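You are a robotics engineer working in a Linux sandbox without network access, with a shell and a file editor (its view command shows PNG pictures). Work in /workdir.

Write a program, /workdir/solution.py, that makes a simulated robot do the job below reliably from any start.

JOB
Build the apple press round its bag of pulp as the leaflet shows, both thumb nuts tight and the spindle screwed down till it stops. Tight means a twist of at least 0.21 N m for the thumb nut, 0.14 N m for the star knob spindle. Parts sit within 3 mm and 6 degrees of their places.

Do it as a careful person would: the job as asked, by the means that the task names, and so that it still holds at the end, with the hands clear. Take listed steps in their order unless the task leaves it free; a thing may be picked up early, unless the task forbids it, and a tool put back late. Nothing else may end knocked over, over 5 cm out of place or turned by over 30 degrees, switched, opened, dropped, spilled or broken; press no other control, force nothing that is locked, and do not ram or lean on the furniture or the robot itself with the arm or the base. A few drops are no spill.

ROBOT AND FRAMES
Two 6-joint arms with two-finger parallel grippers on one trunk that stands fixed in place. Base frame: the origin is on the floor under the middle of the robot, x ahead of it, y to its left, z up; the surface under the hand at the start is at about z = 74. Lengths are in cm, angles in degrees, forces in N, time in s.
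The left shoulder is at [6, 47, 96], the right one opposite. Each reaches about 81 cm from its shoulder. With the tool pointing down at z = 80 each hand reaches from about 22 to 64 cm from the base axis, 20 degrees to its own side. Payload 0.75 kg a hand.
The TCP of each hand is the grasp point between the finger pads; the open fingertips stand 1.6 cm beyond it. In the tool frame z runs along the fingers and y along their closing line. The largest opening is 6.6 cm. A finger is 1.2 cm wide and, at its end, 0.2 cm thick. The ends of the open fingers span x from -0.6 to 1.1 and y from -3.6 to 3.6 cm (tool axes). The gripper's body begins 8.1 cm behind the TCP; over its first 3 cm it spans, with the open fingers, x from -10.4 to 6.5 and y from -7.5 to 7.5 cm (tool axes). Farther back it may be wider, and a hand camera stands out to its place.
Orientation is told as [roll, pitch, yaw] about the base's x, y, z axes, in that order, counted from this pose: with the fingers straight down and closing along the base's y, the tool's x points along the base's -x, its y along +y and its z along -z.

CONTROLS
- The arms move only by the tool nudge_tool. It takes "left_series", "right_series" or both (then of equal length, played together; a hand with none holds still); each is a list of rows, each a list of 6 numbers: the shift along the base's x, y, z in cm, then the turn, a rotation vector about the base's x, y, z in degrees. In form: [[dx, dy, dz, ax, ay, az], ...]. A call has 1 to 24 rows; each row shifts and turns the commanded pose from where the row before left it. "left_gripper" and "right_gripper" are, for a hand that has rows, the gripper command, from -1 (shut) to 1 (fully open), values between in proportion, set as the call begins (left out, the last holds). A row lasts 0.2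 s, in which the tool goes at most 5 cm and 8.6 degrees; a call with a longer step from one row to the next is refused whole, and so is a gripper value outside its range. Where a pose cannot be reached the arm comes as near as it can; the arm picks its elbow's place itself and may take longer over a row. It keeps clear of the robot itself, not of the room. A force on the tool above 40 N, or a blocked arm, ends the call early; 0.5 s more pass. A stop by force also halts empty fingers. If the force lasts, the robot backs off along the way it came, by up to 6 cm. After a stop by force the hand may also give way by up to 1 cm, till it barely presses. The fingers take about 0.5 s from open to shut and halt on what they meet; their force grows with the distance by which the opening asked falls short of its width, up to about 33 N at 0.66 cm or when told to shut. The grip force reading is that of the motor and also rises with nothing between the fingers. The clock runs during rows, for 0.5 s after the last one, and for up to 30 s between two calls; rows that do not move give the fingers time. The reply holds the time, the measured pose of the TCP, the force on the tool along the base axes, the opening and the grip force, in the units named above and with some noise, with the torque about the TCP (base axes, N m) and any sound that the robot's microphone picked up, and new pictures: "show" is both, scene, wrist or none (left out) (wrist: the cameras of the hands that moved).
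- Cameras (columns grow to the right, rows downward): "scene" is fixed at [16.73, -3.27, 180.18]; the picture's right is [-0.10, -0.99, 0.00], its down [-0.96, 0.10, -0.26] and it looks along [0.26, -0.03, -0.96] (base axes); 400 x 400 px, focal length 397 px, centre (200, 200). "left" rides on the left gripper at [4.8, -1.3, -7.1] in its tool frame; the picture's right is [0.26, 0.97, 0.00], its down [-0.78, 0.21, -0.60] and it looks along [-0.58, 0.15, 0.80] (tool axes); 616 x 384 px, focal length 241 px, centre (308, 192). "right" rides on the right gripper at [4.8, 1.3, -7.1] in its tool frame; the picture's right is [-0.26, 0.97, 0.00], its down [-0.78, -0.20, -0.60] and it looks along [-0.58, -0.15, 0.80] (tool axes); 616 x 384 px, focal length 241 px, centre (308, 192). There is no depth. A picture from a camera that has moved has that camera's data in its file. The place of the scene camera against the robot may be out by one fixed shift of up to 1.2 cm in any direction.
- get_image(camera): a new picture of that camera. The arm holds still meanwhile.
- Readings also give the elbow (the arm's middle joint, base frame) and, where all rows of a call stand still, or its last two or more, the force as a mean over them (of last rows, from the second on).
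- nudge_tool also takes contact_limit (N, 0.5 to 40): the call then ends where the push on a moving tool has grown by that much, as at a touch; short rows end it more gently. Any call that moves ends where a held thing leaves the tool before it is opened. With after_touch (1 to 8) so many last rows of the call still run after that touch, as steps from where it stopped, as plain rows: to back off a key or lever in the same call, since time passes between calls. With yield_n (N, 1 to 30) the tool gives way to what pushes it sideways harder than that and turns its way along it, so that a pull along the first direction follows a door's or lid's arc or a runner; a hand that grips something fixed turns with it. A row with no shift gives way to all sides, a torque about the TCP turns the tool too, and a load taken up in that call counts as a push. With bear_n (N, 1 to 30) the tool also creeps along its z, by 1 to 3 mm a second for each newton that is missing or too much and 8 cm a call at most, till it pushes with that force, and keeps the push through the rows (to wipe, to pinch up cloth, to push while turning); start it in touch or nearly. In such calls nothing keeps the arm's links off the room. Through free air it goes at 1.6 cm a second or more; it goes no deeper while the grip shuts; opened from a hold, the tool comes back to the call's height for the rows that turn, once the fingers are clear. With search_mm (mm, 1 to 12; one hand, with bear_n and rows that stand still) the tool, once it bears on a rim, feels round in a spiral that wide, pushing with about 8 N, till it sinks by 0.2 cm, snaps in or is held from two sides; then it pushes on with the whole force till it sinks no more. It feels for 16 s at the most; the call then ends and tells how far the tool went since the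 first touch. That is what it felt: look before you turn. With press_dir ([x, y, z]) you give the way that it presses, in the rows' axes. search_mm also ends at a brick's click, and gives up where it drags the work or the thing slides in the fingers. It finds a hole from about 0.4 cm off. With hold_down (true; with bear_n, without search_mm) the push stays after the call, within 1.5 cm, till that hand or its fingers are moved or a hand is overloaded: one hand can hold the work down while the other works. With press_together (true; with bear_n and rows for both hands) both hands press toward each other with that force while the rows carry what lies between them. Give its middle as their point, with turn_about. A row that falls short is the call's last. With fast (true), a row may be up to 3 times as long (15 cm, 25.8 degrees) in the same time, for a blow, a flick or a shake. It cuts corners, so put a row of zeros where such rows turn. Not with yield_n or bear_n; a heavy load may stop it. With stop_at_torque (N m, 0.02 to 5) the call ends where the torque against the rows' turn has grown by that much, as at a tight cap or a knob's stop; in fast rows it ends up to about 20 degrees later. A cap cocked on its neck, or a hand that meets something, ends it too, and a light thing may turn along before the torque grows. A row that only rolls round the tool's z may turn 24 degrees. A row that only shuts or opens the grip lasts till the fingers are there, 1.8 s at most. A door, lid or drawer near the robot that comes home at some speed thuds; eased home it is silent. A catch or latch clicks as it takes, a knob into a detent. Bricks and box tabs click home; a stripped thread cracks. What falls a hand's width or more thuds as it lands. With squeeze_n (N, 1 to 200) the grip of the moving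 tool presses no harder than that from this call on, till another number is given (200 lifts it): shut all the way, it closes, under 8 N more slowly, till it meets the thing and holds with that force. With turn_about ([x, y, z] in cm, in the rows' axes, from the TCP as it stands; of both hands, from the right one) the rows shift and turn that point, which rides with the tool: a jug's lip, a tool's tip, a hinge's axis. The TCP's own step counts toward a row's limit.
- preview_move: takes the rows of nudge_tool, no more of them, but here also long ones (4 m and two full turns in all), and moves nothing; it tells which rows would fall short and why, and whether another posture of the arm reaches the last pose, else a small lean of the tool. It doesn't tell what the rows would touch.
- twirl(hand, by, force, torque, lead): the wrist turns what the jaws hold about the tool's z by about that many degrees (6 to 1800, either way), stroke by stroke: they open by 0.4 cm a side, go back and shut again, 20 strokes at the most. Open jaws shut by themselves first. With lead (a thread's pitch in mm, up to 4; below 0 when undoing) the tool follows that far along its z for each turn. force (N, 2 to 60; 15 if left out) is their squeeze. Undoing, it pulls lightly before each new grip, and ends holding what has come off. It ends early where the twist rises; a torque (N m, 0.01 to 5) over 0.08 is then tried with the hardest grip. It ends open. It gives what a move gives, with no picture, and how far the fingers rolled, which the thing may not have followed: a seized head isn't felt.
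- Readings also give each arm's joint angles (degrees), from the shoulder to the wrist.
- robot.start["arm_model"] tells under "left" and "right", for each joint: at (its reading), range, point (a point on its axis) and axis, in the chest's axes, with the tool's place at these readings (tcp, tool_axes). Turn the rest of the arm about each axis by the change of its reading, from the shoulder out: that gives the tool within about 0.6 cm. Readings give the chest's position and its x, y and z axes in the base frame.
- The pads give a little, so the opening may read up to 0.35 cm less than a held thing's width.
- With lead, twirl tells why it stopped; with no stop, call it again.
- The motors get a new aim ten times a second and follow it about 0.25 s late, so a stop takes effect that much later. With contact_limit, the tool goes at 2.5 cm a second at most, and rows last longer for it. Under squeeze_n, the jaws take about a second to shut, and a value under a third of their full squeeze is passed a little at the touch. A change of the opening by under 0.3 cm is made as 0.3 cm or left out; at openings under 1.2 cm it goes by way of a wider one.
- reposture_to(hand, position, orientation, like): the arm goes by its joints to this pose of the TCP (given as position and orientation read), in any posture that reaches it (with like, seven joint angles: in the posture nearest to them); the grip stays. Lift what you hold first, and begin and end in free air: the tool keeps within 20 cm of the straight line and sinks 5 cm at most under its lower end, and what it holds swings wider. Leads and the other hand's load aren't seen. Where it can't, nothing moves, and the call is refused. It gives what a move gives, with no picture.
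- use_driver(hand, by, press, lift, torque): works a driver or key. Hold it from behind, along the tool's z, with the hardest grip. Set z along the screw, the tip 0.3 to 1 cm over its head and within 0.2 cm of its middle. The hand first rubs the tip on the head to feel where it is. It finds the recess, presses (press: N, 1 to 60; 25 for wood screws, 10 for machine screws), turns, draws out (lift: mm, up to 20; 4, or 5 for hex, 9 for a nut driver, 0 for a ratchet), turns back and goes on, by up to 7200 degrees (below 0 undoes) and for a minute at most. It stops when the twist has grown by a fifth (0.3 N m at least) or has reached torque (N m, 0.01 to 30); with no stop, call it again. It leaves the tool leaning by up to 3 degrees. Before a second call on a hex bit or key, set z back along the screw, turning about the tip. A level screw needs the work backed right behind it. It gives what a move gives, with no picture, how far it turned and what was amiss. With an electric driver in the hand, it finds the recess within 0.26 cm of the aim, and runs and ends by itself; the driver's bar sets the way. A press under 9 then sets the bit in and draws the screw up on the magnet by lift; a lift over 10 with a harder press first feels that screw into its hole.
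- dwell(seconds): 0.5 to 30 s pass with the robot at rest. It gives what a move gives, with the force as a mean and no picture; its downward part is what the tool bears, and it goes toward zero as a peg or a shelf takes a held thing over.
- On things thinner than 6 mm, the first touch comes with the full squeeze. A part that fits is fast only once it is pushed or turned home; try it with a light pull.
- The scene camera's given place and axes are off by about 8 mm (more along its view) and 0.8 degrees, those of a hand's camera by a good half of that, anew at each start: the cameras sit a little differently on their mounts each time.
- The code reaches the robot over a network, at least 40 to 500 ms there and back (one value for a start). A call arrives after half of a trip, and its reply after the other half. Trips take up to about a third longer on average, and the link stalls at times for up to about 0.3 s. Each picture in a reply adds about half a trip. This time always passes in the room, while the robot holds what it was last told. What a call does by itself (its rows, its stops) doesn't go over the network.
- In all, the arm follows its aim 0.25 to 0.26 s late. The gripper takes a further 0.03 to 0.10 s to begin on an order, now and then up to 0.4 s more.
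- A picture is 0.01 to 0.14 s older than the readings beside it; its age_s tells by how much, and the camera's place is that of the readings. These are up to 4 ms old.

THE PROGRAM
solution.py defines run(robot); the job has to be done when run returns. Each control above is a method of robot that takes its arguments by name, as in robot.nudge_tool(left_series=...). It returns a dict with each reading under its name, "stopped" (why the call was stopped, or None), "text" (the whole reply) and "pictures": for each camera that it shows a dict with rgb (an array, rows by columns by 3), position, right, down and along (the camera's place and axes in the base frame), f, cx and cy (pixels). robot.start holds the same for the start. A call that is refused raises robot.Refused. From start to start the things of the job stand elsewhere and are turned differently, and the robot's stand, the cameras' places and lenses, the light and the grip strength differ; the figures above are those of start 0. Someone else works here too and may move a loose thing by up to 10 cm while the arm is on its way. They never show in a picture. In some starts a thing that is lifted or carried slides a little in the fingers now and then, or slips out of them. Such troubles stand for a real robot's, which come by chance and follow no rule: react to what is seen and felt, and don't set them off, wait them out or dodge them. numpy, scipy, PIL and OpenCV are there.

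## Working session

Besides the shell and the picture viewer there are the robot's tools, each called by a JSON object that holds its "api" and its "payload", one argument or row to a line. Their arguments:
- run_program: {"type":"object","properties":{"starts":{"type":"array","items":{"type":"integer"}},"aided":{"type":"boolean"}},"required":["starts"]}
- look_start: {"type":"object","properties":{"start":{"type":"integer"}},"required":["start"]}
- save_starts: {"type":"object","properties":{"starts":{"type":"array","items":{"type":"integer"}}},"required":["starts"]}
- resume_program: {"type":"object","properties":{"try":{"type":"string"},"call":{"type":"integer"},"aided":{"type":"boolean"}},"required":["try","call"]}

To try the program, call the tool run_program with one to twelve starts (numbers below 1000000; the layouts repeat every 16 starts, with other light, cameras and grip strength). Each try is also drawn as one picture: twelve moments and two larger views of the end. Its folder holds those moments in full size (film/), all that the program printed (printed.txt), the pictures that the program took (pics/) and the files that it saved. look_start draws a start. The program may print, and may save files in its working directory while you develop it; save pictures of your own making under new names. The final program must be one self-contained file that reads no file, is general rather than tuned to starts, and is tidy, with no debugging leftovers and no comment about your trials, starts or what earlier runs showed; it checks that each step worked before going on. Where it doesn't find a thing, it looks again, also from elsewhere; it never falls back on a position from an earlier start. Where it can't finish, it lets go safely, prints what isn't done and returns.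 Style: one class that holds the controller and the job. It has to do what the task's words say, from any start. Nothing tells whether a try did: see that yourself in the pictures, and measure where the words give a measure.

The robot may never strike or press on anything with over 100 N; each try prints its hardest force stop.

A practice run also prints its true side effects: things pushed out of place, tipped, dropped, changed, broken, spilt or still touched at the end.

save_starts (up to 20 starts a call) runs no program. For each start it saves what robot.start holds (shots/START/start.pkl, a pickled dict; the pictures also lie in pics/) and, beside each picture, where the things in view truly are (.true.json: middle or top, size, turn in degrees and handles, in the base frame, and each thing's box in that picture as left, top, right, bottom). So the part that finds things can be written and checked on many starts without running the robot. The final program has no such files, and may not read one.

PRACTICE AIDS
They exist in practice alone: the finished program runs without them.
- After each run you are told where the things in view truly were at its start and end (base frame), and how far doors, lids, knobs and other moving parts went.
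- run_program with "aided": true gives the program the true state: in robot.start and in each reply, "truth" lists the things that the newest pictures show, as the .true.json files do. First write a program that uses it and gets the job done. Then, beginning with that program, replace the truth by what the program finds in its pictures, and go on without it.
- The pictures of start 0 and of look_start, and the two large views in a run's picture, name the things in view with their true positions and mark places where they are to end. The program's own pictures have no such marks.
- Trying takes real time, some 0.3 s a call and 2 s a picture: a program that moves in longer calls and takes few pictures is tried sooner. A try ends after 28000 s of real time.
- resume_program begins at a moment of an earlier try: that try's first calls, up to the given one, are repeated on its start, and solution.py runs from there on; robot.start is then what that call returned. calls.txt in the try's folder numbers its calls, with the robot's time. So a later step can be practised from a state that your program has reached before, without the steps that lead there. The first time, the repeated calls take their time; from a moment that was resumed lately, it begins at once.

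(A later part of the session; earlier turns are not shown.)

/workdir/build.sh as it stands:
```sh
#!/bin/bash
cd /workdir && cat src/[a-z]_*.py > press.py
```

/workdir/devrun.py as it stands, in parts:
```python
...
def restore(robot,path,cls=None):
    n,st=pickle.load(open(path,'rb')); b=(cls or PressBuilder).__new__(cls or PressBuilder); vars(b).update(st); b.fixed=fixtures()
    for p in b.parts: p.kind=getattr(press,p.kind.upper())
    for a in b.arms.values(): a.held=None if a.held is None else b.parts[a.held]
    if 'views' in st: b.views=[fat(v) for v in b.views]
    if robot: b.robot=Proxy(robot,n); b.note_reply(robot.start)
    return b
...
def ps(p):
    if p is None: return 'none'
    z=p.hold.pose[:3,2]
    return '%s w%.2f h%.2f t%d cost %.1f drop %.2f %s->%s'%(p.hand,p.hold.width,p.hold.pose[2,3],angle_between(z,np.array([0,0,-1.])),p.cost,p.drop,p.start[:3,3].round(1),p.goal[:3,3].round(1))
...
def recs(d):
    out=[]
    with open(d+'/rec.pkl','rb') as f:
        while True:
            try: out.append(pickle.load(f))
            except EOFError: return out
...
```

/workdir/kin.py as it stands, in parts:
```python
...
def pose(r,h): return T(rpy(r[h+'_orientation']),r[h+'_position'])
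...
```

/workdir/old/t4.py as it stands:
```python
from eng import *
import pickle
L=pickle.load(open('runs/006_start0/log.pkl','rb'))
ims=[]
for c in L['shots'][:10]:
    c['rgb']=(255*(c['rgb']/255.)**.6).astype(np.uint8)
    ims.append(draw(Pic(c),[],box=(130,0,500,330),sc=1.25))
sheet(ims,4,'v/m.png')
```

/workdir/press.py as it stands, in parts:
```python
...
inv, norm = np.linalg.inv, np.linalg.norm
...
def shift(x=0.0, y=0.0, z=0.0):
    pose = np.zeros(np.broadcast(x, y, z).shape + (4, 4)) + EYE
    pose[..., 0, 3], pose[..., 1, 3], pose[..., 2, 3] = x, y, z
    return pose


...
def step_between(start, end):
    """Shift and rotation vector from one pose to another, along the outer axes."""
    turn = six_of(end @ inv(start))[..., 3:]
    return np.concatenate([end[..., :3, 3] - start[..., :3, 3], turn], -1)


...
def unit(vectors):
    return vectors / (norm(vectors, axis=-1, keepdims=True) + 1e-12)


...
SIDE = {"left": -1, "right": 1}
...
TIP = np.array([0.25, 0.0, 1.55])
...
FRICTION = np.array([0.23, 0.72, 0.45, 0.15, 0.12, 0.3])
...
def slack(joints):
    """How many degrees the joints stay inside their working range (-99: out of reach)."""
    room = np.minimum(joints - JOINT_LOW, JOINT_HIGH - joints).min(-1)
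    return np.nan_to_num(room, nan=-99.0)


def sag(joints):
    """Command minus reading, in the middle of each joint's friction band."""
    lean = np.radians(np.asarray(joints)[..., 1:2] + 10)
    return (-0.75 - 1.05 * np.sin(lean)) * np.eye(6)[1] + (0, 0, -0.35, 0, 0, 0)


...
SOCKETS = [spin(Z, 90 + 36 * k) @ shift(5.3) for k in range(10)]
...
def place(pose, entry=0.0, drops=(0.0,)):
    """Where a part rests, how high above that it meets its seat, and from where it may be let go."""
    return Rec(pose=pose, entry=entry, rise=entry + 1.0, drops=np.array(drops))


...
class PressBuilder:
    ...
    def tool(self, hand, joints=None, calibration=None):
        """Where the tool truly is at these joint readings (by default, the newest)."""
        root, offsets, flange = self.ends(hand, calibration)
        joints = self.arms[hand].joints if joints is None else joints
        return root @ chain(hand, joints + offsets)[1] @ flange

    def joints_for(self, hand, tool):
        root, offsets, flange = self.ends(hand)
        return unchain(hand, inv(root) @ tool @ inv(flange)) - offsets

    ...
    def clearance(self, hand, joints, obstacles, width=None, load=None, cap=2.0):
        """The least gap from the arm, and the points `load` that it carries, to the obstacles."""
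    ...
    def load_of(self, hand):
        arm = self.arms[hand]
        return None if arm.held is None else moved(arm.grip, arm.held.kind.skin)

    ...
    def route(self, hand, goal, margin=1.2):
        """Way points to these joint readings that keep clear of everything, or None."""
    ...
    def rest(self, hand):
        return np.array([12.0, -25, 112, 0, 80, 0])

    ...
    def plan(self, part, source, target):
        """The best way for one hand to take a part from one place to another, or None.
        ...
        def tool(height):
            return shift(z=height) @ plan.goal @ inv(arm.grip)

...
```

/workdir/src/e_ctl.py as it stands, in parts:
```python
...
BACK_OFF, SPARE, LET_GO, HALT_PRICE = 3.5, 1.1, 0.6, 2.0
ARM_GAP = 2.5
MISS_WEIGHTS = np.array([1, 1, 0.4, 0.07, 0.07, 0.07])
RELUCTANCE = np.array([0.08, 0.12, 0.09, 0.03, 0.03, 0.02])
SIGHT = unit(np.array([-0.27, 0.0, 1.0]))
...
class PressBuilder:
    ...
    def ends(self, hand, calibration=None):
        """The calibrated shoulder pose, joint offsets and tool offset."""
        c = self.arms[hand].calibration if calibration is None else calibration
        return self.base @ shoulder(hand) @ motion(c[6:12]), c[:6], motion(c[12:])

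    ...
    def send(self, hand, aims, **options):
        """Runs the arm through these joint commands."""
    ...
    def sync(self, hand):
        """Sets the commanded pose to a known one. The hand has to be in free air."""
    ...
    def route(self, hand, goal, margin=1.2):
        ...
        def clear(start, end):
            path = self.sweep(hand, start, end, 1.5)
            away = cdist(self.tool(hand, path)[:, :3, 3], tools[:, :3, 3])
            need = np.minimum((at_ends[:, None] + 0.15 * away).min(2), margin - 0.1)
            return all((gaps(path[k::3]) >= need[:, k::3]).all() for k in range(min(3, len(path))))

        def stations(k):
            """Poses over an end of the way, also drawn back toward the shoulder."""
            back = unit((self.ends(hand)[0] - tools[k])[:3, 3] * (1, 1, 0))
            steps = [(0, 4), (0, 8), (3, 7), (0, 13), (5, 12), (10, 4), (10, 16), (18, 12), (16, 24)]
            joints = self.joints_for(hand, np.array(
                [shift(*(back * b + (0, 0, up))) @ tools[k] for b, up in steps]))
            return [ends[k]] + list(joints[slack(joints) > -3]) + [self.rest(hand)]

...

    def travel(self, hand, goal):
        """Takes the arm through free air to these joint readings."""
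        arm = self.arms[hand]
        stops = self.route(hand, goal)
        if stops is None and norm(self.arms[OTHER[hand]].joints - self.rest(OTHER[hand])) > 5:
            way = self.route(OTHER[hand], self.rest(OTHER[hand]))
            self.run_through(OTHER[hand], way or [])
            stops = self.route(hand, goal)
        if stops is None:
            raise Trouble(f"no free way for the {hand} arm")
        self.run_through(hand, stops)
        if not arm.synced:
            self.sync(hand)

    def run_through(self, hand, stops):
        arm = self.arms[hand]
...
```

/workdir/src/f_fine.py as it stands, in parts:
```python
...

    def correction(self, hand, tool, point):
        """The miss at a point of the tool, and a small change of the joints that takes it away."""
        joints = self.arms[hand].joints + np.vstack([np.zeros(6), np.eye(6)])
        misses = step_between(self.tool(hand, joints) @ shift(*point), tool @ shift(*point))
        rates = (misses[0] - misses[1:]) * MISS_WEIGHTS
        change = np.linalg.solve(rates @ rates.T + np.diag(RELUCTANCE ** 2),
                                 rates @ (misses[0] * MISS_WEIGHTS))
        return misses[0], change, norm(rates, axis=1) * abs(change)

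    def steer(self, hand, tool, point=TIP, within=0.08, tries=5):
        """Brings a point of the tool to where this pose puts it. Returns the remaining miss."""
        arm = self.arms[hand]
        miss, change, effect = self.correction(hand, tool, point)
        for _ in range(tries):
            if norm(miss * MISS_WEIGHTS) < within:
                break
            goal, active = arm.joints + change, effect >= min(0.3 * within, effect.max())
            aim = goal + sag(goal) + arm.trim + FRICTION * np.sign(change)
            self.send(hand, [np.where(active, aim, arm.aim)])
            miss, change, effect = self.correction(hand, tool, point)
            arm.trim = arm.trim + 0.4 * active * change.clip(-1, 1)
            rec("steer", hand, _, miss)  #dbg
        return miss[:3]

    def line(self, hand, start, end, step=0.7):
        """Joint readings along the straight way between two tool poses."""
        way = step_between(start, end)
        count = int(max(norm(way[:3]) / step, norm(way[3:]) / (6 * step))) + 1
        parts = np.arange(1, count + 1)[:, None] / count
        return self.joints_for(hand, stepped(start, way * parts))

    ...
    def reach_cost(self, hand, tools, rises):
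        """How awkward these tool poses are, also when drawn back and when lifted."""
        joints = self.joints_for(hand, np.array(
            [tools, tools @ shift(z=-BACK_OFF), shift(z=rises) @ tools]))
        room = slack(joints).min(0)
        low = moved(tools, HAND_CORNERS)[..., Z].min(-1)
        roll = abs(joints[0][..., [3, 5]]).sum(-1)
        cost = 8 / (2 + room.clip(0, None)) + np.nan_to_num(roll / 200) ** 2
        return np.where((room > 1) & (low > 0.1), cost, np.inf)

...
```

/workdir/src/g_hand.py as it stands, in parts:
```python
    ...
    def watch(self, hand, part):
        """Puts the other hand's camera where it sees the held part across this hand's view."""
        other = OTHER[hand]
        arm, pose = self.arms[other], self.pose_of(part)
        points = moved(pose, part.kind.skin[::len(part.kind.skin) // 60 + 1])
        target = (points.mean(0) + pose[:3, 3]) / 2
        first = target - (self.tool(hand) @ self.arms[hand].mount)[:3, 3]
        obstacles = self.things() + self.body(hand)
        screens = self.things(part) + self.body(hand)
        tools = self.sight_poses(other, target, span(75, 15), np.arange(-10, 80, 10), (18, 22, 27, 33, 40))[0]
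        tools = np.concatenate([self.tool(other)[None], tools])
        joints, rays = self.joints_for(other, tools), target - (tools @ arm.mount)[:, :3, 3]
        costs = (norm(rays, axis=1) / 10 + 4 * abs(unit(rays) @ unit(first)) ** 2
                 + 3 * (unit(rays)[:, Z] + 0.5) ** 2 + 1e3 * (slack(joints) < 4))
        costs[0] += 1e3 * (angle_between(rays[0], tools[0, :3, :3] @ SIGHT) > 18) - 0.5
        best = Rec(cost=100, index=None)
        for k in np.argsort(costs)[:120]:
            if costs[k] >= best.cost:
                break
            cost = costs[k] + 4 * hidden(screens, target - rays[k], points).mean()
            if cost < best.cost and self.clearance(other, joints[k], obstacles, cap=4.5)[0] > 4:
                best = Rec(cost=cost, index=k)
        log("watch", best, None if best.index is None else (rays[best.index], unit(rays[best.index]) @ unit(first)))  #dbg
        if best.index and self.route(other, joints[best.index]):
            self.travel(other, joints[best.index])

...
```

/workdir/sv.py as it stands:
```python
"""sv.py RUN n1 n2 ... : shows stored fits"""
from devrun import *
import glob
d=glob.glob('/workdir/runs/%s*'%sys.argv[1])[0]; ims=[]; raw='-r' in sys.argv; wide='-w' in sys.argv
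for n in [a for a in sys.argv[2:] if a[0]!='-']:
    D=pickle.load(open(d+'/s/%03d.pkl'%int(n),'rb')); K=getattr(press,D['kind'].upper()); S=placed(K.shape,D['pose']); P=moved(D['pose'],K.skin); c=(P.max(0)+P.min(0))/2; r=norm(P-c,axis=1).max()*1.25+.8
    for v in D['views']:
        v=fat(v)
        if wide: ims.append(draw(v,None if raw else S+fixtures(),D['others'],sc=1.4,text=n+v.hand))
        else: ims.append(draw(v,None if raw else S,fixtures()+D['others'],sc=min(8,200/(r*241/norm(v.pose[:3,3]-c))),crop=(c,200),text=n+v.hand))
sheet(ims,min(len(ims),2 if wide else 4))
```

View /workdir/v/m.png

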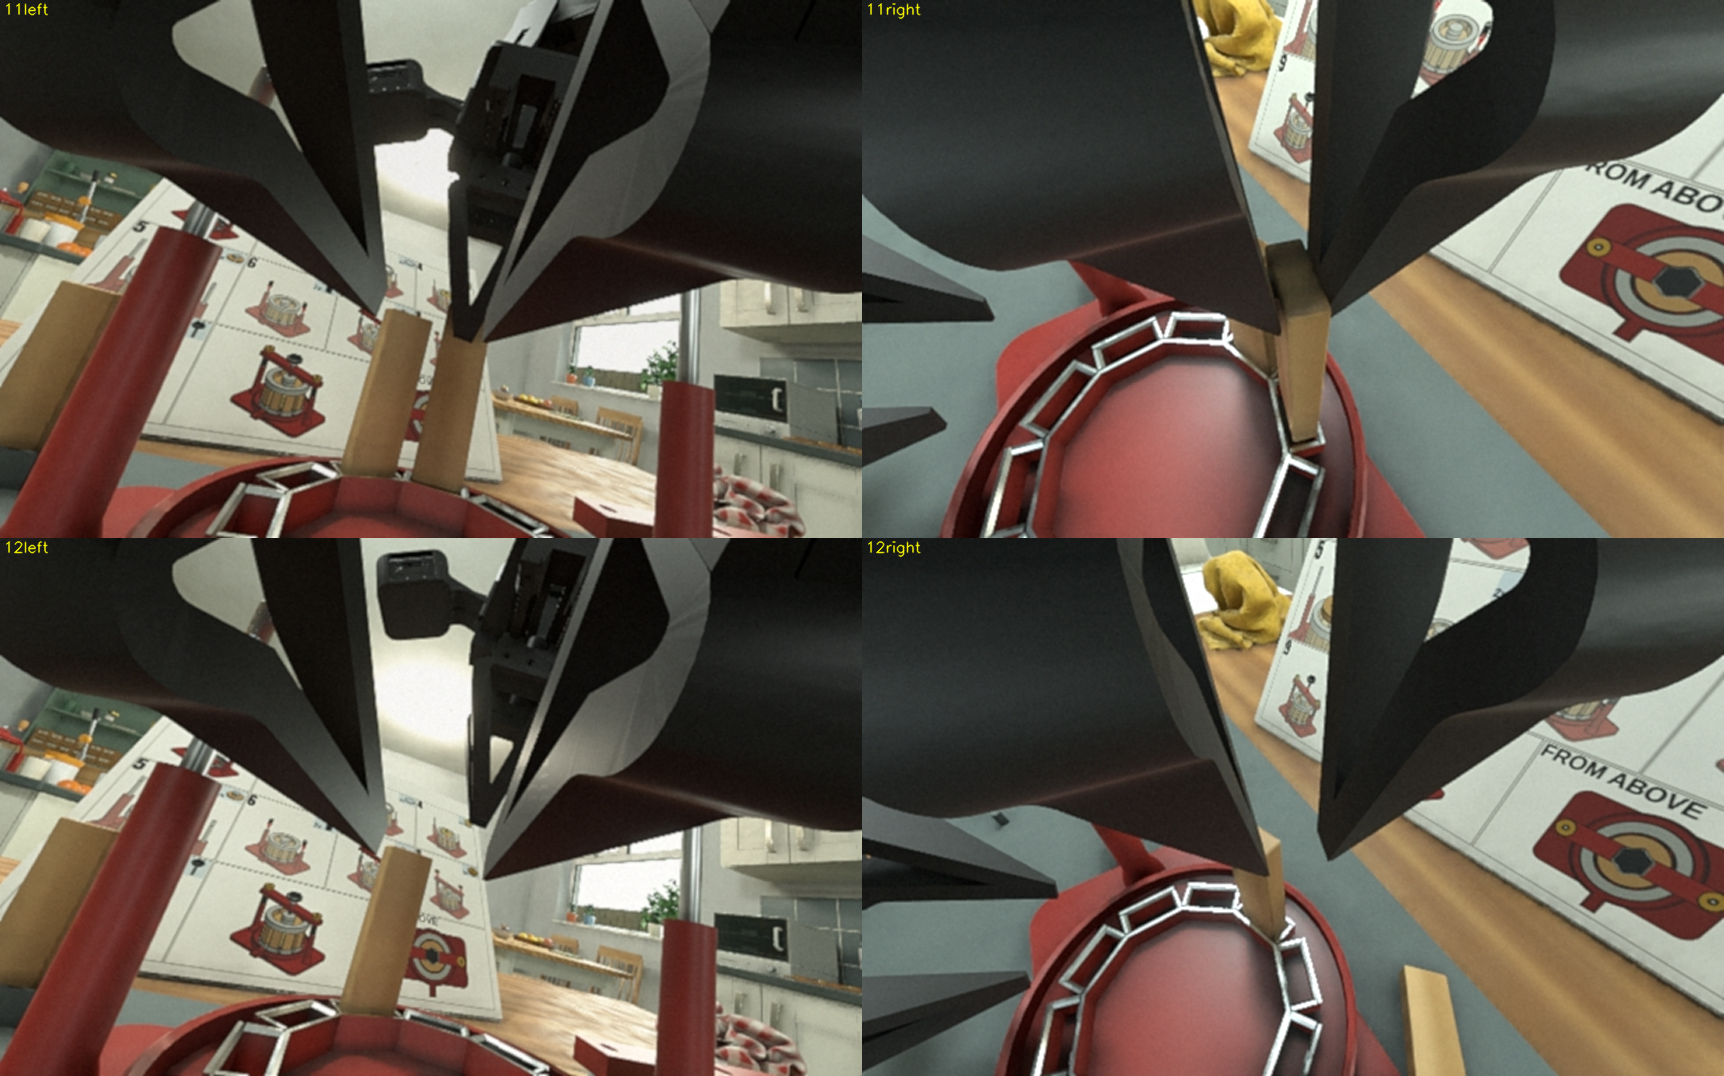

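```bash
cd /workdir && cat > t7.py <<'E'
from devrun import *
b=restore(None,'runs/021_start0/stave8.ck')
R=recs('runs/021_start0')
S=[r for r in R if r[0]=='send' and 295<r[7]<323]
for r in S:
    _,h,a0,aims,j0,j1,trim,clock,held,f=r
    T=b.tool(h,j1); A=b.tool(h,aims[-1]-sag(aims[-1]))
    print(h,round(clock,1),held,len(aims),'tool',T[:3,3],'aim',A[:3,3],'j',j1,'aim-j',aims[-1]-j1,'f',f)
E
python t7.py; sed -n 165,182p runs/021_start0/calls.txt | cut -c1-200; python sv.py 021 11
```

```text
right 296.4 True 8 tool [ 5.15 -1.46 14.03] aim [ 5.06 -1.21 13.31] j [ 37.68  55.43  34.71   3.93  82.51 -33.03] aim-j [ 0.32 -0.77 -0.82 -0.22 -0.19  0.2 ] f [-11.2  -8.9  -1. ]
left 304.2 False 31 tool [-5.37  5.45 18.74] aim [-5.54  5.   18.3 ] j [ 67.64  35.68  89.75 -99.53  41.25 125.21] aim-j [ 0.3  -0.6  -0.83 -0.94  0.03  0.58] f [-3.3  6.6  1.8]
left 306.3 False 7 tool [-3.86  2.78 11.95] aim [-3.44  2.94 11.28] j [  67.16   48.37   80.64 -104.19   41.45  130.58] aim-j [-0.42 -0.62 -0.83 -0.7   0.11  0.63] f [-3.1  6.7  3.3]
right 307.1 True 1 tool [ 5.12 -1.47 13.33] aim [ 4.87 -1.36 12.54] j [ 37.77  56.48  33.95   3.71  82.9  -32.94] aim-j [ 0.23 -1.32  0.4   0.   -0.58  0.12] f [-4.7 -3.6 -0.3]
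right 308.0 True 1 tool [ 5.37 -1.28 14.49] aim [ 5.21 -1.08 14.65] j [ 37.76  56.25  32.26   3.69  83.75 -32.91] aim-j [ 0.24 -2.37  0.67  0.02 -0.74  0.09] f [-6.7 -5.4 -1.8]
right 309.1 True 1 tool [ 5.17 -1.43 13.1 ] aim [ 4.96 -1.29 12.42] j [ 37.79  57.59  32.23   3.65  83.97 -32.88] aim-j [ 0.21 -1.61  0.75  0.06 -0.96  0.06] f [-11.1  -9.5  -1.6]
right 309.9 True 1 tool [ 5.37 -1.22 14.32] aim [ 5.17 -1.   14.57] j [ 37.75  57.61  29.89   3.88  85.36 -32.78] aim-j [ 0.25 -2.77  1.3   0.09 -1.09 -0.04] f [ 1.7  0.  -1. ]
right 311.0 True 1 tool [ 5.43 -1.27 13.26] aim [ 5.13 -1.19 12.41] j [ 37.78  58.54  30.07   3.57  84.76 -32.9 ] aim-j [ 0.22 -1.35  0.53  0.07 -0.5   0.08] f [-9.4 -7.8 -1.5]
right 312.7 True 1 tool [ 5.52 -1.15 14.77] aim [ 5.2  -0.93 14.16] j [ 37.8   58.41  27.48   3.62  86.8  -33.3 ] aim-j [ 0.27 -1.87  1.12  0.27 -0.95 -0.5 ] f [-11.   -8.6  -0.1]
right 313.8 True 1 tool [ 5.27 -1.24 12.05] aim [ 4.75 -1.26 11.72] j [ 37.81  60.64  28.21   3.85  85.9  -33.71] aim-j [ 0.28 -1.96  0.71  0.04  0.25 -0.1 ] f [11.   8.3  0.2]
right 314.6 True 1 tool [ 5.39 -1.25 14.09] aim [ 5.5  -1.46 14.04] j [ 37.78  60.01  25.57   3.7   88.34 -33.72] aim-j [-0.21 -2.63  1.53 -0.04 -1.17 -0.09] f [-7.2 -5.7 -2.5]
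right 315.5 True 1 tool [ 5.34 -1.3  12.64] aim [ 4.85 -1.32 11.89] j [ 37.78  62.34  23.71   3.68  89.19 -33.84] aim-j [ 0.28 -2.66  2.9  -0.02 -1.39  0.03] f [4.1 3.4 0.9]
right 316.4 True 1 tool [ 5.5  -1.15 14.72] aim [ 5.23 -1.   14.07] j [ 37.83  62.66  19.1    3.56  92.31 -33.22] aim-j [ 0.23 -3.23  3.88  0.09 -2.56  0.06] f [-7.8 -5.5 -0.4]
right 317.9 True 4 tool [ 5.23 -1.27 12.39] aim [ 4.96 -1.64 12.  ] j [ 37.8   56.38  36.     3.9   80.22 -34.04] aim-j [-0.12 -2.51  1.95  0.03 -0.79 -0.21] f [12.5 10.4  2.1]
right 318.9 True 2 tool [ 5.33 -1.17 13.14] aim [ 4.92 -1.61 11.49] j [ 37.84  54.78  37.75   3.83  78.71 -33.88] aim-j [-0.02 -0.78  0.91 -0.2  -0.1   0.17] f [8.3 8.  9.7]
right 322.1 False 6 tool [ 5.04 -1.56 16.3 ] aim [ 5.23 -1.71 16.86] j [ 37.68  53.28  34.6    3.86  83.77 -33.55] aim-j [-0.26 -2.23 -0.29  0.09 -0.04  0.02] f [14.3 10.5  1.7]
165 308.0 s nudge_tool
166 309.1 s nudge_tool
167 309.9 s nudge_tool
168 311.0 s nudge_tool
169 311.2 s get_image
170 311.4 s get_image
171 312.7 s nudge_tool
172 313.8 s nudge_tool
173 314.6 s nudge_tool
174 315.5 s nudge_tool
175 316.4 s nudge_tool
176 317.9 s nudge_tool
177 318.9 s nudge_tool
178 320.0 s nudge_tool
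179 322.1 s nudge_tool
180 322.2 s get_image
181 322.5 s get_image
182 325.0 s nudge_tool
```

View /workdir/v/m.png

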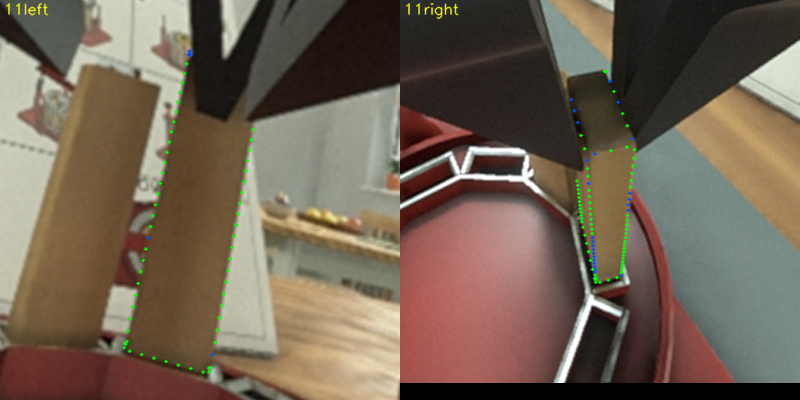

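```bash
cd /workdir && cat plot.py && cat > t7.py <<'E'
from devrun import *
R=recs('runs/021_start0')
for h in SIDE:
  print(h)
  out=[]
  for r in R:
    if r[0]!='send' or r[1]!=h: continue
    _,h,a0,aims,j0,j1,trim,clock,held,f=r
    A=np.vstack([a0,aims]); d=j1-j0
    if len(aims)>3: d=np.sign(A[-1]-A[-3])*np.minimum(abs(d),9)
    cmd=j1+sag(j1)+FRICTION*np.sign(d)
    rad=lambda q: np.sqrt(936+900+60*np.hypot(30,6)*np.cos(np.radians(q)-np.arctan2(6,30)))
    if abs(d[2])>.3 and j1[2]<75: out.append('%.0f n%d q%.0f %+.2f'%(clock,len(aims),j1[2],rad(cmd[2])-rad(aims[-1][2])))
  print(' | '.join(out))
E
python t7.py
```

```text
import numpy as np, cv2
def plot(curves,w=420,h=300,title=''):
    im=np.full((h,w,3),255,np.uint8); A=np.vstack([np.c_[x,y] for x,y in curves]); lo=A.min(0); hi=A.max(0)+1e-9
    cols=[(200,0,0),(0,140,0),(0,0,220),(200,120,0),(160,0,160),(0,150,150)]
    f=lambda P:np.c_[35+(P[:,0]-lo[0])/(hi[0]-lo[0])*(w-45),h-20-(P[:,1]-lo[1])/(hi[1]-lo[1])*(h-40)].astype(np.int32)
    for k,(x,y) in enumerate(curves):
        p=f(np.c_[x,y]); cv2.polylines(im,[p],False,cols[k%6],1,cv2.LINE_AA)
        for q in p: cv2.circle(im,tuple(map(int,q)),2,cols[k%6],-1)
    cv2.putText(im,f'{title} x {lo[0]:.2f}..{hi[0]:.2f} y {lo[1]:.2f}..{hi[1]:.2f}',(3,12),0,.42,(0,0,0),1,cv2.LINE_AA); return im
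left
142 n6 q70 -0.25 | 149 n30 q25 +0.00 | 151 n9 q43 -0.07 | 168 n4 q46 -0.08 | 172 n6 q54 -0.05 | 205 n30 q54 -0.17 | 244 n22 q45 -0.02 | 247 n12 q36 -0.10 | 256 n1 q37 -0.15 | 259 n1 q38 -0.16 | 260 n1 q38 +0.00 | 260 n1 q37 -0.01 | 261 n1 q38 -0.10 | 262 n1 q37 -0.00 | 264 n4 q36 -0.07 | 265 n2 q37 -0.11 | 268 n6 q39 +0.11 | 333 n24 q69 -0.16 | 335 n6 q63 -0.08 | 336 n1 q63 +0.25 | 340 n4 q61 -0.10 | 344 n5 q60 -0.12 | 354 n6 q51 -0.02 | 358 n21 q23 +0.07 | 361 n10 q42 +0.04 | 371 n1 q41 +0.03 | 375 n1 q41 +0.05 | 379 n4 q44 -0.04 | 383 n6 q51 +0.06 | 422 n27 q67 -0.07 | 441 n13 q52 -0.15 | 443 n1 q53 -0.11 | 448 n4 q48 -0.14 | 449 n1 q47 +0.09 | 451 n1 q46 +0.04 | 453 n5 q46 +0.03 | 464 n12 q58 -0.09 | 473 n20 q41 -0.03 | 483 n1 q40 +0.05 | 484 n1 q40 -0.06 | 485 n1 q39 +0.18 | 487 n1 q39 +0.16 | 488 n1 q38 +0.07 | 489 n1 q37 +0.14 | 490 n1 q36 +0.06 | 493 n2 q38 +0.02 | 496 n5 q45 +0.04 | 590 n28 q51 +0.11 | 593 n11 q42 +0.07 | 603 n1 q41 +0.01 | 605 n1 q42 -0.18 | 606 n1 q42 -0.02 | 608 n4 q43 +0.01 | 609 n2 q44 +0.00 | 612 n6 q51 -0.05 | 715 n33 q53 +0.03 | 718 n12 q42 +0.16 | 727 n1 q39 +0.19 | 729 n1 q39 +0.17 | 732 n1 q39 +0.14 | 733 n1 q40 -0.09 | 734 n1 q39 +0.23 | 735 n1 q38 +0.24 | 737 n4 q44 +0.12 | 741 n6 q47 +0.13 | 745 n6 q56 -0.03 | 776 n20 q40 +0.23 | 795 n1 q39 +0.21 | 796 n1 q38 +0.20 | 796 n1 q37 +0.12 | 800 n1 q37 +0.17 | 801 n1 q36 +0.21 | 806 n4 q44 +0.16 | 806 n2 q44 +0.14 | 809 n5 q55 +0.20 | 832 n8 q73 +0.04 | 837 n1 q73 +0.06 | 841 n4 q74 +0.04 | 873 n34 q51 +0.28 | 876 n11 q42 +0.21 | 878 n1 q40 +0.19 | 880 n1 q40 +0.18 | 882 n1 q39 +0.25 | 883 n1 q39 +0.30 | 887 n4 q43 +0.26 | 888 n2 q45 +0.14 | 889 n4 q46 +0.11 | 890 n2 q48 -0.04 | 893 n1 q46 +0.14 | 894 n4 q47 +0.09 | 895 n1 q47 +0.04 | 896 n1 q46 +0.15 | 900 n1 q47 +0.05 | 902 n1 q47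 +0.01 | 903 n1 q48 +0.07 | 904 n4 q53 +0.12 | 906 n2 q53 +0.10 | 908 n6 q61 -0.00 | 912 n4 q58 +0.08
right
198 n18 q50 +0.05 | 214 n6 q52 +0.03 | 255 n32 q45 -0.05 | 280 n5 q35 +0.06 | 284 n18 q65 +0.00 | 285 n1 q66 -0.19 | 287 n1 q66 +0.09 | 288 n4 q66 +0.08 | 291 n5 q65 +0.03 | 294 n12 q43 +0.06 | 296 n8 q35 -0.00 | 308 n1 q32 +0.14 | 310 n1 q30 +0.18 | 313 n1 q27 +0.14 | 314 n1 q28 +0.05 | 315 n1 q26 +0.16 | 316 n1 q24 +0.23 | 316 n1 q19 +0.20 | 318 n4 q36 +0.22 | 319 n2 q38 +0.10 | 322 n6 q35 +0.05 | 415 n19 q51 -0.06 | 423 n1 q51 +0.03 | 425 n1 q51 -0.13 | 430 n4 q50 -0.14 | 433 n6 q51 +0.07 | 513 n24 q65 -0.01 | 514 n4 q70 +0.10 | 515 n1 q70 +0.00 | 519 n4 q72 -0.01 | 524 n5 q70 +0.02 | 528 n11 q57 +0.04 | 542 n1 q57 -0.06 | 544 n4 q58 +0.11 | 546 n4 q59 +0.06 | 550 n6 q57 -0.12 | 633 n5 q73 +0.21 | 640 n4 q75 +0.28 | 645 n5 q74 +0.12 | 646 n4 q70 +0.00 | 700 n4 q72 -0.13 | 725 n27 q48 +0.18 | 779 n5 q37 +0.12
```

```bash
cd /workdir && tail -22 runs/021_start0/log.txt | cut -c1-200; cat t4.py; cat > t7.py <<'E'
from devrun import *
import time
b=restore(None,'runs/021_start0/stave1.ck')
p=[p for p in b.parts[:10] if abs(p.pose[1,3])>10][0]
S=place(SOCKETS[2]@shift(z=3.5),1.2,(0,.4,.7))
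pl=b.plan(p,p.place,S); print(ps(pl))
h=pl.hand; arm=b.arms[h]; b.arms['right'].joints=b.rest('right')
arm.joints=b.joints_for(h,shift(z=p.place.rise)@pl.start@pl.hold.pose); arm.held=p; arm.grip=inv(pl.hold.pose); arm.width=.9
goal=b.joints_for(h,shift(z=S.rise)@pl.goal@pl.hold.pose)
print(arm.joints,goal)
t=time.time(); print(b.route(h,goal),time.time()-t)
things=b.things(p); load=b.load_of(h)
for up in (0,1,2,4,6,8,10,13):
    j=b.joints_for(h,shift(z=up)@b.tool(h,goal)); print(up,j,b.clearance(h,j,things,load=load),b.clearance(h,j,things))
E
python t7.py
```

```text
part [-0.04 -0.03  0.   -0.1   0.22  0.34] 0.81 90
  [s44 call 569]
at [-0.06  0.03 -0.02] [-0.06  0.03 -0.02] shut 0.9 0.98 [ 0.15 -0.05  0.05]
lift [ 0.03  0.14 -0.09] 0.9 [-0.7  0.2 -3.8]
Traceback (most recent call last):
  File "/workdir/devrun.py", line 44, in run
    try: f(robot)
         ~^^^^^^^
  File "solution.py", line 15, in run
    b.move(p,pl)
    ~~~~~~^^^^^^
  File "/workdir/press.py", line 1235, in move
    self.deliver(plan)
    ~~~~~~~~~~~~^^^^^^
  File "/workdir/press.py", line 1199, in deliver
    self.travel(hand, self.joints_for(hand, tool(plan.target.rise)))
    ~~~~~~~~~~~^^^^^^^^^^^^^^^^^^^^^^^^^^^^^^^^^^^^^^^^^^^^^^^^^^^^^
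  File "/workdir/press.py", line 805, in travel
    raise Trouble(f"no free way for the {hand} arm")
press.Trouble: no free way for the left arm

END calls 579 wall 375 cpu 31
from shapefit import *
b,_,D=load('runs/012_start0')
for a in b.arms.values(): a.calibration=np.zeros(18)
for st in (0,1,2,4,9):
    b.base=inv(origin(st)); print('start',st); t=time.time()
    b.parts=[Rec(kind=STAVE,pose=H@shift(z=BOARD_TOP),steady=True) for H in HOLDERS]
    for p in b.parts: p.place=place(p.pose,1.42)
    socks=[place(SOCKETS[k]@shift(z=3.5),1.2,(0,.4,.7)) for k in (8,7,9,6,5,0,4,1,3,2)]
    left=sorted(b.parts,key=lambda p:(-p.pose[0,3],-p.pose[1,3]))
    while socks:
        for S in socks:
            for p in left:
                pl=b.first_leg(p,S,[x for x in socks[::-1] if x is not S][:4])
                if pl: break
            if pl: break
        if not pl: print('FAIL'); break
        o=ps(pl); p.pose=pl.goal; p.place=place(p.pose,1.2)
        if pl.target is not S:
            pl=b.plan(p,p.place,S); o+='  ||  '+ps(pl); p.pose=pl.goal
        print(o); socks=[x for x in socks if x is not S]; left=[x for x in left if x is not p]
    print(time.time()-t)
left w0.98 h8.36 t30 cost 3.2 drop 0.40 [-8.5 28.2  0.8]->[-5.   1.6  3.5]
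[ 27.88  16.83 115.04  39.41  39.28 -87.65] [ 48.79  60.28  30.59  24.14  72.64 -58.31]
None 0.3528146743774414
0 [ 48.79  60.28  30.59  24.14  72.64 -58.31] [0.65] [1.32]
1 [ 48.8   60.35  28.54  23.92  74.41 -57.41] [0.66] [1.5]
2 [ 48.8   60.69  25.97  23.71  76.42 -56.4 ] [0.66] [1.54]
4 [ 48.81  63.5   16.53  23.3   82.39 -53.5 ] [0.66] [2.]
6 [48.82   nan   nan   nan   nan   nan] [2.] [2.]
8 [48.83   nan   nan   nan   nan   nan] [2.] [2.]
10 [48.84   nan   nan   nan   nan   nan] [2.] [2.]
13 [48.86   nan   nan   nan   nan   nan] [2.] [2.]
```

```bash
cd /workdir && python - <<'E'
import re
s=open('src/e_ctl.py').read()
a=s.index('        def stations(k):'); b=s.index('    def travel(self')
s=s[:a]+'''        ways, chance = [[[end]] for end in ends], np.random.default_rng(0)
        if clear(*ends):
            return [goal]
        for turn in range(2 * len(DETOURS) + 160):
            own, far = ways[turn % 2], ways[1 - turn % 2]
            usual = turn < 2 * len(DETOURS)
            way = own[0 if usual else chance.integers(len(own))]
            tool = self.tool(hand, way[-1])
            back = unit((self.ends(hand)[0] - tool)[:3, 3] * (1, 1, 0))
            draw, rise = DETOURS[turn // 2] if usual else chance.uniform(0, 2.5 * len(way), 2)
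            step = back * draw + (0, 0, rise) + (not usual) * chance.normal(0, (4, 4, 0))
            joints = self.joints_for(hand, shift(*step) @ tool) if draw < 30 else self.rest(hand)
            if slack(joints) > -3 and clear(way[-1], joints):
                own.append(way + [joints])
                for end in far if usual else far[-3:]:
                    if clear(joints, end[-1]):
                        return (own[-1] + end[::-1])[::-1 if turn % 2 else 1][1:]
        return None

'''+s[b:]
s=s.replace('ARM_GAP = 2.5\n','ARM_GAP = 2.5\nDETOURS = (0, 4), (0, 8), (3, 7), (0, 13), (5, 12), (10, 4), (10, 16), (18, 12), (16, 24), (30, 0)\n')
s=s.replace('''        if not arm.synced:
            self.sync(hand)

    def run_through''','''        self.sync(hand)

    def run_through''')
open('src/e_ctl.py','w').write(s)
s=open('src/f_fine.py').read()
a=s.index('    def correction('); b=s.index('    def line(')
s=s[:a]+'''    def correction(self, hand, tool, point):
        """The miss at a point of the tool, and a small change of the joints that takes it away."""
        now = self.arms[hand].joints
        joints = now + np.vstack([np.zeros(6), np.eye(6)])
        misses = step_between(self.tool(hand, joints) @ shift(*point), tool @ shift(*point))
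        rates = (misses[0] - misses[1:]) * MISS_WEIGHTS
        home = np.nan_to_num(self.joints_for(hand, tool) - now) * RELUCTANCE ** 2 / 3
        change = np.linalg.solve(rates @ rates.T + np.diag(RELUCTANCE ** 2),
                                 rates @ (misses[0] * MISS_WEIGHTS) + home)
        return misses[0], change, norm(rates, axis=1) * abs(change)

    def steer(self, hand, tool, point=TIP, within=0.08, tries=4):
        """Brings a point of the tool to where this pose puts it. Returns the remaining miss."""
        arm = self.arms[hand]
        miss, change, effect = self.correction(hand, tool, point)
        for _ in range(tries):
            if norm(miss * MISS_WEIGHTS) < within:
                break
            goal, active = arm.joints + change, effect >= min(0.3 * within, effect.max())
            self.send(hand, [goal + sag(goal) + arm.trim + active * FRICTION * np.sign(change)])
            miss, change, effect = self.correction(hand, tool, point)
            arm.trim = arm.trim + 0.4 * active * (goal - arm.joints).clip(-0.5, 0.5)
            rec("steer", hand, _, miss)  #dbg
        return miss[:3]

'''+s[b:]
s=s.replace('''        cost = 8 / (2 + room.clip(0, None)) + np.nan_to_num(roll / 200) ** 2
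''','''        stretch = (60 - joints[[0, 2]][..., 2].min(0)).clip(0, None)
        cost = 8 / (2 + room.clip(0, None)) + np.nan_to_num((roll / 200) ** 2 + stretch ** 2 / 200)
''')
open('src/f_fine.py','w').write(s)
s=open('src/e_ctl.py').read()
s=s.replace('MISS_WEIGHTS = np.array([1, 1, 0.4,','MISS_WEIGHTS = np.array([1, 1, 0.3,')
open('src/e_ctl.py','w').write(s)
s=open('src/g_hand.py').read()
s=s.replace('(18, 22, 27, 33, 40))[0]','(21, 25, 30, 36, 44))[0]').replace('+ 3 * (unit(rays)[:, Z] + 0.5) ** 2','+ 6 * (unit(rays)[:, Z] + 0.5) ** 2')
open('src/g_hand.py','w').write(s)
E
./build.sh; python t7.py | head -4; sed -i 's/(8,7,9,6,5,0,4,1,3,2)/(7,8,6,9,5,0,4,1,3,2)/' t4.py; python t4.py | cut -c1-170
```

```text
left w2.37 h8.73 t36 cost 5.1 drop 0.40 [-8.5 28.2  0.8]->[-5.   1.6  3.5]
[31.3  43.91 68.55 15.26 97.04 33.86] [  64.75   47.44   57.28  -34.15   51.27 -114.65]
[array([ 31.36,  37.33,  55.03,  17.52, 116.1 ,  40.65]), array([ 23.78,  14.87,  87.12,  11.97, 109.07,  29.62]), array([  69.95,   33.7 ,   80.24,  -39.96,   46.53, -102.72]), array([  64.75,   47.44,   57.28,  -34.15,   51.27, -114.65])] 0.560483455657959
0 [  64.75   47.44   57.28  -34.15   51.27 -114.65] [0.65] [1.74]
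start 0
left w2.37 h8.42 t36 cost 6.8 drop 0.00 [ 8.5 34.   0.8]->[-5.   1.6  3.5]  ||  right w2.37 h8.45 t30 cost 2.1 drop 0.00 [-5.   1.6  3.5]->[ 5.  -1.6  3.5]
left w2.37 h8.42 t36 cost 9.0 drop 0.00 [ 8.5 28.2  0.8]->[-5.   1.6  3.5]  ||  right w2.37 h9.10 t24 cost 4.5 drop 0.70 [-5.   1.6  3.5]->[5.  1.6 3.5]
left w2.37 h8.42 t36 cost 5.2 drop 0.00 [ 8.5 22.4  0.8]->[-5.   1.6  3.5]  ||  right w0.98 h8.37 t6 cost 0.8 drop 0.00 [-5.   1.6  3.5]->[ 3.1 -4.3  3.5]
left w2.56 h8.53 t30 cost 9.3 drop 0.00 [ 8.5 16.6  0.8]->[-5.   1.6  3.5]  ||  right w2.37 h9.10 t24 cost 4.4 drop 0.70 [-5.   1.6  3.5]->[3.1 4.3 3.5]
left w2.37 h9.10 t24 cost 5.9 drop 0.00 [ 0.  34.   0.8]->[-3.1  4.3  3.5]  ||  right w0.98 h8.38 t12 cost 1.5 drop 0.00 [-3.1  4.3  3.5]->[-0.  -5.3  3.5]
left w0.98 h7.88 t48 cost 3.1 drop 0.00 [ 0.  28.2  0.8]->[0.  5.3 3.5]
left w0.98 h7.80 t54 cost 3.4 drop 0.00 [ 0.  22.4  0.8]->[-3.1 -4.3  3.5]
left w2.37 h9.03 t36 cost 4.3 drop 0.00 [ 0.  16.6  0.8]->[-3.1  4.3  3.5]
left w0.98 h8.36 t30 cost 3.9 drop 0.00 [-8.5 34.   0.8]->[-5.  -1.6  3.5]
left w2.37 h8.73 t36 cost 4.8 drop 0.00 [-8.5 28.2  0.8]->[-5.   1.6  3.5]
6.972440481185913
start 1
left w2.37 h8.45 t30 cost 3.3 drop 0.00 [ 8.5 34.   0.8]->[ 5.  -1.6  3.5]
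left w0.98 h8.23 t18 cost 7.3 drop 0.70 [ 8.5 28.2  0.8]->[5.  1.6 3.5]
left w2.37 h9.07 t30 cost 5.5 drop 0.70 [ 8.5 22.4  0.8]->[ 3.1 -4.3  3.5]
left w0.98 h8.38 t12 cost 3.7 drop 0.40 [ 8.5 16.6  0.8]->[3.1 4.3 3.5]
left w0.98 h7.88 t48 cost 3.3 drop 0.00 [ 0.  34.   0.8]->[-0.  -5.3  3.5]
left w0.98 h8.38 t12 cost 1.8 drop 0.00 [ 0.  28.2  0.8]->[0.  5.3 3.5]
left w0.98 h8.38 t24 cost 1.3 drop 0.00 [ 0.  22.4  0.8]->[-3.1 -4.3  3.5]
left w0.98 h8.38 t12 cost 1.6 drop 0.00 [ 0.  16.6  0.8]->[-3.1  4.3  3.5]
left w0.98 h8.39 t18 cost 1.1 drop 0.00 [-8.5 34.   0.8]->[-5.  -1.6  3.5]
left w0.98 h8.38 t12 cost 1.2 drop 0.00 [-8.5 28.2  0.8]->[-5.   1.6  3.5]
3.8405189514160156
start 2
left w2.56 h8.50 t36 cost 9.3 drop 0.00 [ 8.5 34.   0.8]->[-5.   1.6  3.5]  ||  right w2.37 h7.95 t48 cost 3.5 drop 0.00 [-5.   1.6  3.5]->[ 5.  -1.6  3.5]
left w2.37 h8.37 t42 cost 11.0 drop 0.00 [ 8.5 28.2  0.8]->[-5.   1.6  3.5]  ||  right w2.56 h9.07 t30 cost 5.5 drop 0.70 [-5.   1.6  3.5]->[5.  1.6 3.5]
left w2.56 h8.50 t36 cost 8.7 drop 0.00 [ 8.5 22.4  0.8]->[-5.   1.6  3.5]  ||  right w0.98 h8.38 t12 cost 3.4 drop 0.40 [-5.   1.6  3.5]->[ 3.1 -4.3  3.5]
left w2.56 h8.50 t36 cost 11.0 drop 0.00 [ 8.5 16.6  0.8]->[-5.   1.6  3.5]  ||  right w2.37 h9.07 t30 cost 5.5 drop 0.70 [-5.   1.6  3.5]->[3.1 4.3 3.5]
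left w2.37 h9.03 t36 cost 6.6 drop 0.00 [ 0.  34.   0.8]->[-3.1  4.3  3.5]  ||  right w0.98 h8.36 t30 cost 1.7 drop 0.00 [-3.1  4.3  3.5]->[-0.  -5.3  3.5]
left w0.98 h7.71 t60 cost 5.0 drop 0.00 [ 0.  28.2  0.8]->[0.  5.3 3.5]
left w0.98 h8.14 t60 cost 4.8 drop 0.00 [ 0.  22.4  0.8]->[-3.1 -4.3  3.5]
left w2.37 h9.03 t36 cost 4.3 drop 0.00 [ 0.  16.6  0.8]->[-3.1  4.3  3.5]
left w2.37 h8.53 t48 cost 8.6 drop 0.00 [-8.5 34.   0.8]->[-5.   1.6  3.5]  ||  right w0.98 h8.38 t12 cost 1.1 drop 0.00 [-5.   1.6  3.5]->[-5.  -1.6  3.5]
left w2.37 h8.53 t48 cost 5.4 drop 0.00 [-8.5 28.2  0.8]->[-5.   1.6  3.5]
6.42528772354126
start 4
left w2.37 h8.45 t30 cost 9.7 drop 0.00 [ 8.5 34.   0.8]->[-5.   1.6  3.5]  ||  left w2.37 h7.76 t60 cost 5.8 drop 0.00 [-5.   1.6  3.5]->[ 5.  -1.6  3.5]
left w2.37 h8.45 t30 cost 10.0 drop 0.00 [ 8.5 28.2  0.8]->[-5.   1.6  3.5]  ||  right w2.56 h8.97 t42 cost 6.2 drop 0.70 [-5.   1.6  3.5]->[5.  1.6 3.5]
left w2.37 h8.45 t30 cost 13.4 drop 0.00 [ 8.5 22.4  0.8]->[-5.   1.6  3.5]  ||  left w2.56 h8.42 t54 cost 9.5 drop 0.70 [-5.   1.6  3.5]->[ 3.1 -4.3  3.5]
left w2.56 h8.45 t42 cost 14.8 drop 0.00 [ 8.5 16.6  0.8]->[-5.  -1.6  3.5]  ||  right w2.56 h8.97 t42 cost 7.0 drop 0.70 [-5.  -1.6  3.5]->[3.1 4.3 3.5]
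left w2.37 h9.10 t24 cost 5.8 drop 0.00 [ 0.  34.   0.8]->[-3.1  4.3  3.5]  ||  right w0.98 h8.33 t36 cost 1.7 drop 0.00 [-3.1  4.3  3.5]->[-0.  -5.3  3.5]
left w0.98 h7.96 t42 cost 2.6 drop 0.00 [ 0.  28.2  0.8]->[0.  5.3 3.5]
left w0.98 h8.30 t42 cost 2.8 drop 0.00 [ 0.  22.4  0.8]->[-3.1 -4.3  3.5]
left w2.37 h9.03 t36 cost 4.3 drop 0.00 [ 0.  16.6  0.8]->[-3.1  4.3  3.5]
left w0.98 h8.36 t30 cost 3.0 drop 0.00 [-8.5 34.   0.8]->[-5.  -1.6  3.5]
left w2.37 h8.82 t30 cost 4.8 drop 0.40 [-8.5 28.2  0.8]->[-5.   1.6  3.5]
6.766165733337402
start 9
left w2.37 h9.07 t30 cost 4.9 drop 0.00 [ 8.5 34.   0.8]->[-3.1  4.3  3.5]  ||  right w0.98 h8.37 t6 cost 0.6 drop 0.00 [-3.1  4.3  3.5]->[ 5.  -1.6  3.5]
left w2.37 h9.07 t30 cost 5.0 drop 0.00 [ 8.5 28.2  0.8]->[-3.1  4.3  3.5]  ||  right w0.98 h8.37 t6 cost 0.8 drop 0.00 [-3.1  4.3  3.5]->[5.  1.6 3.5]
left w2.37 h9.07 t30 cost 4.7 drop 0.00 [ 8.5 22.4  0.8]->[-3.1  4.3  3.5]  ||  right w0.98 h8.37 t6 cost 0.5 drop 0.00 [-3.1  4.3  3.5]->[ 3.1 -4.3  3.5]
left w2.56 h8.50 t36 cost 6.4 drop 0.00 [ 8.5 16.6  0.8]->[-5.   1.6  3.5]  ||  right w0.98 h8.35 t0 cost 1.1 drop 0.00 [-5.   1.6  3.5]->[3.1 4.3 3.5]
left w2.37 h9.07 t30 cost 5.8 drop 0.00 [ 0.  34.   0.8]->[-3.1  4.3  3.5]  ||  right w0.98 h8.38 t12 cost 1.3 drop 0.00 [-3.1  4.3  3.5]->[-0.  -5.3  3.5]
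left w0.98 h7.71 t60 cost 5.4 drop 0.00 [ 0.  28.2  0.8]->[0.  5.3 3.5]
left w0.98 h7.80 t54 cost 5.0 drop 0.00 [ 0.  22.4  0.8]->[-3.1 -4.3  3.5]
left w2.37 h9.03 t36 cost 4.3 drop 0.00 [ 0.  16.6  0.8]->[-3.1  4.3  3.5]
left w2.37 h8.53 t48 cost 7.9 drop 0.00 [-8.5 34.   0.8]->[-5.   1.6  3.5]  ||  right w0.98 h8.35 t0 cost 0.5 drop 0.00 [-5.   1.6  3.5]->[-5.  -1.6  3.5]
left w2.37 h8.53 t48 cost 5.3 drop 0.00 [-8.5 28.2  0.8]->[-5.   1.6  3.5]
7.834207057952881
```

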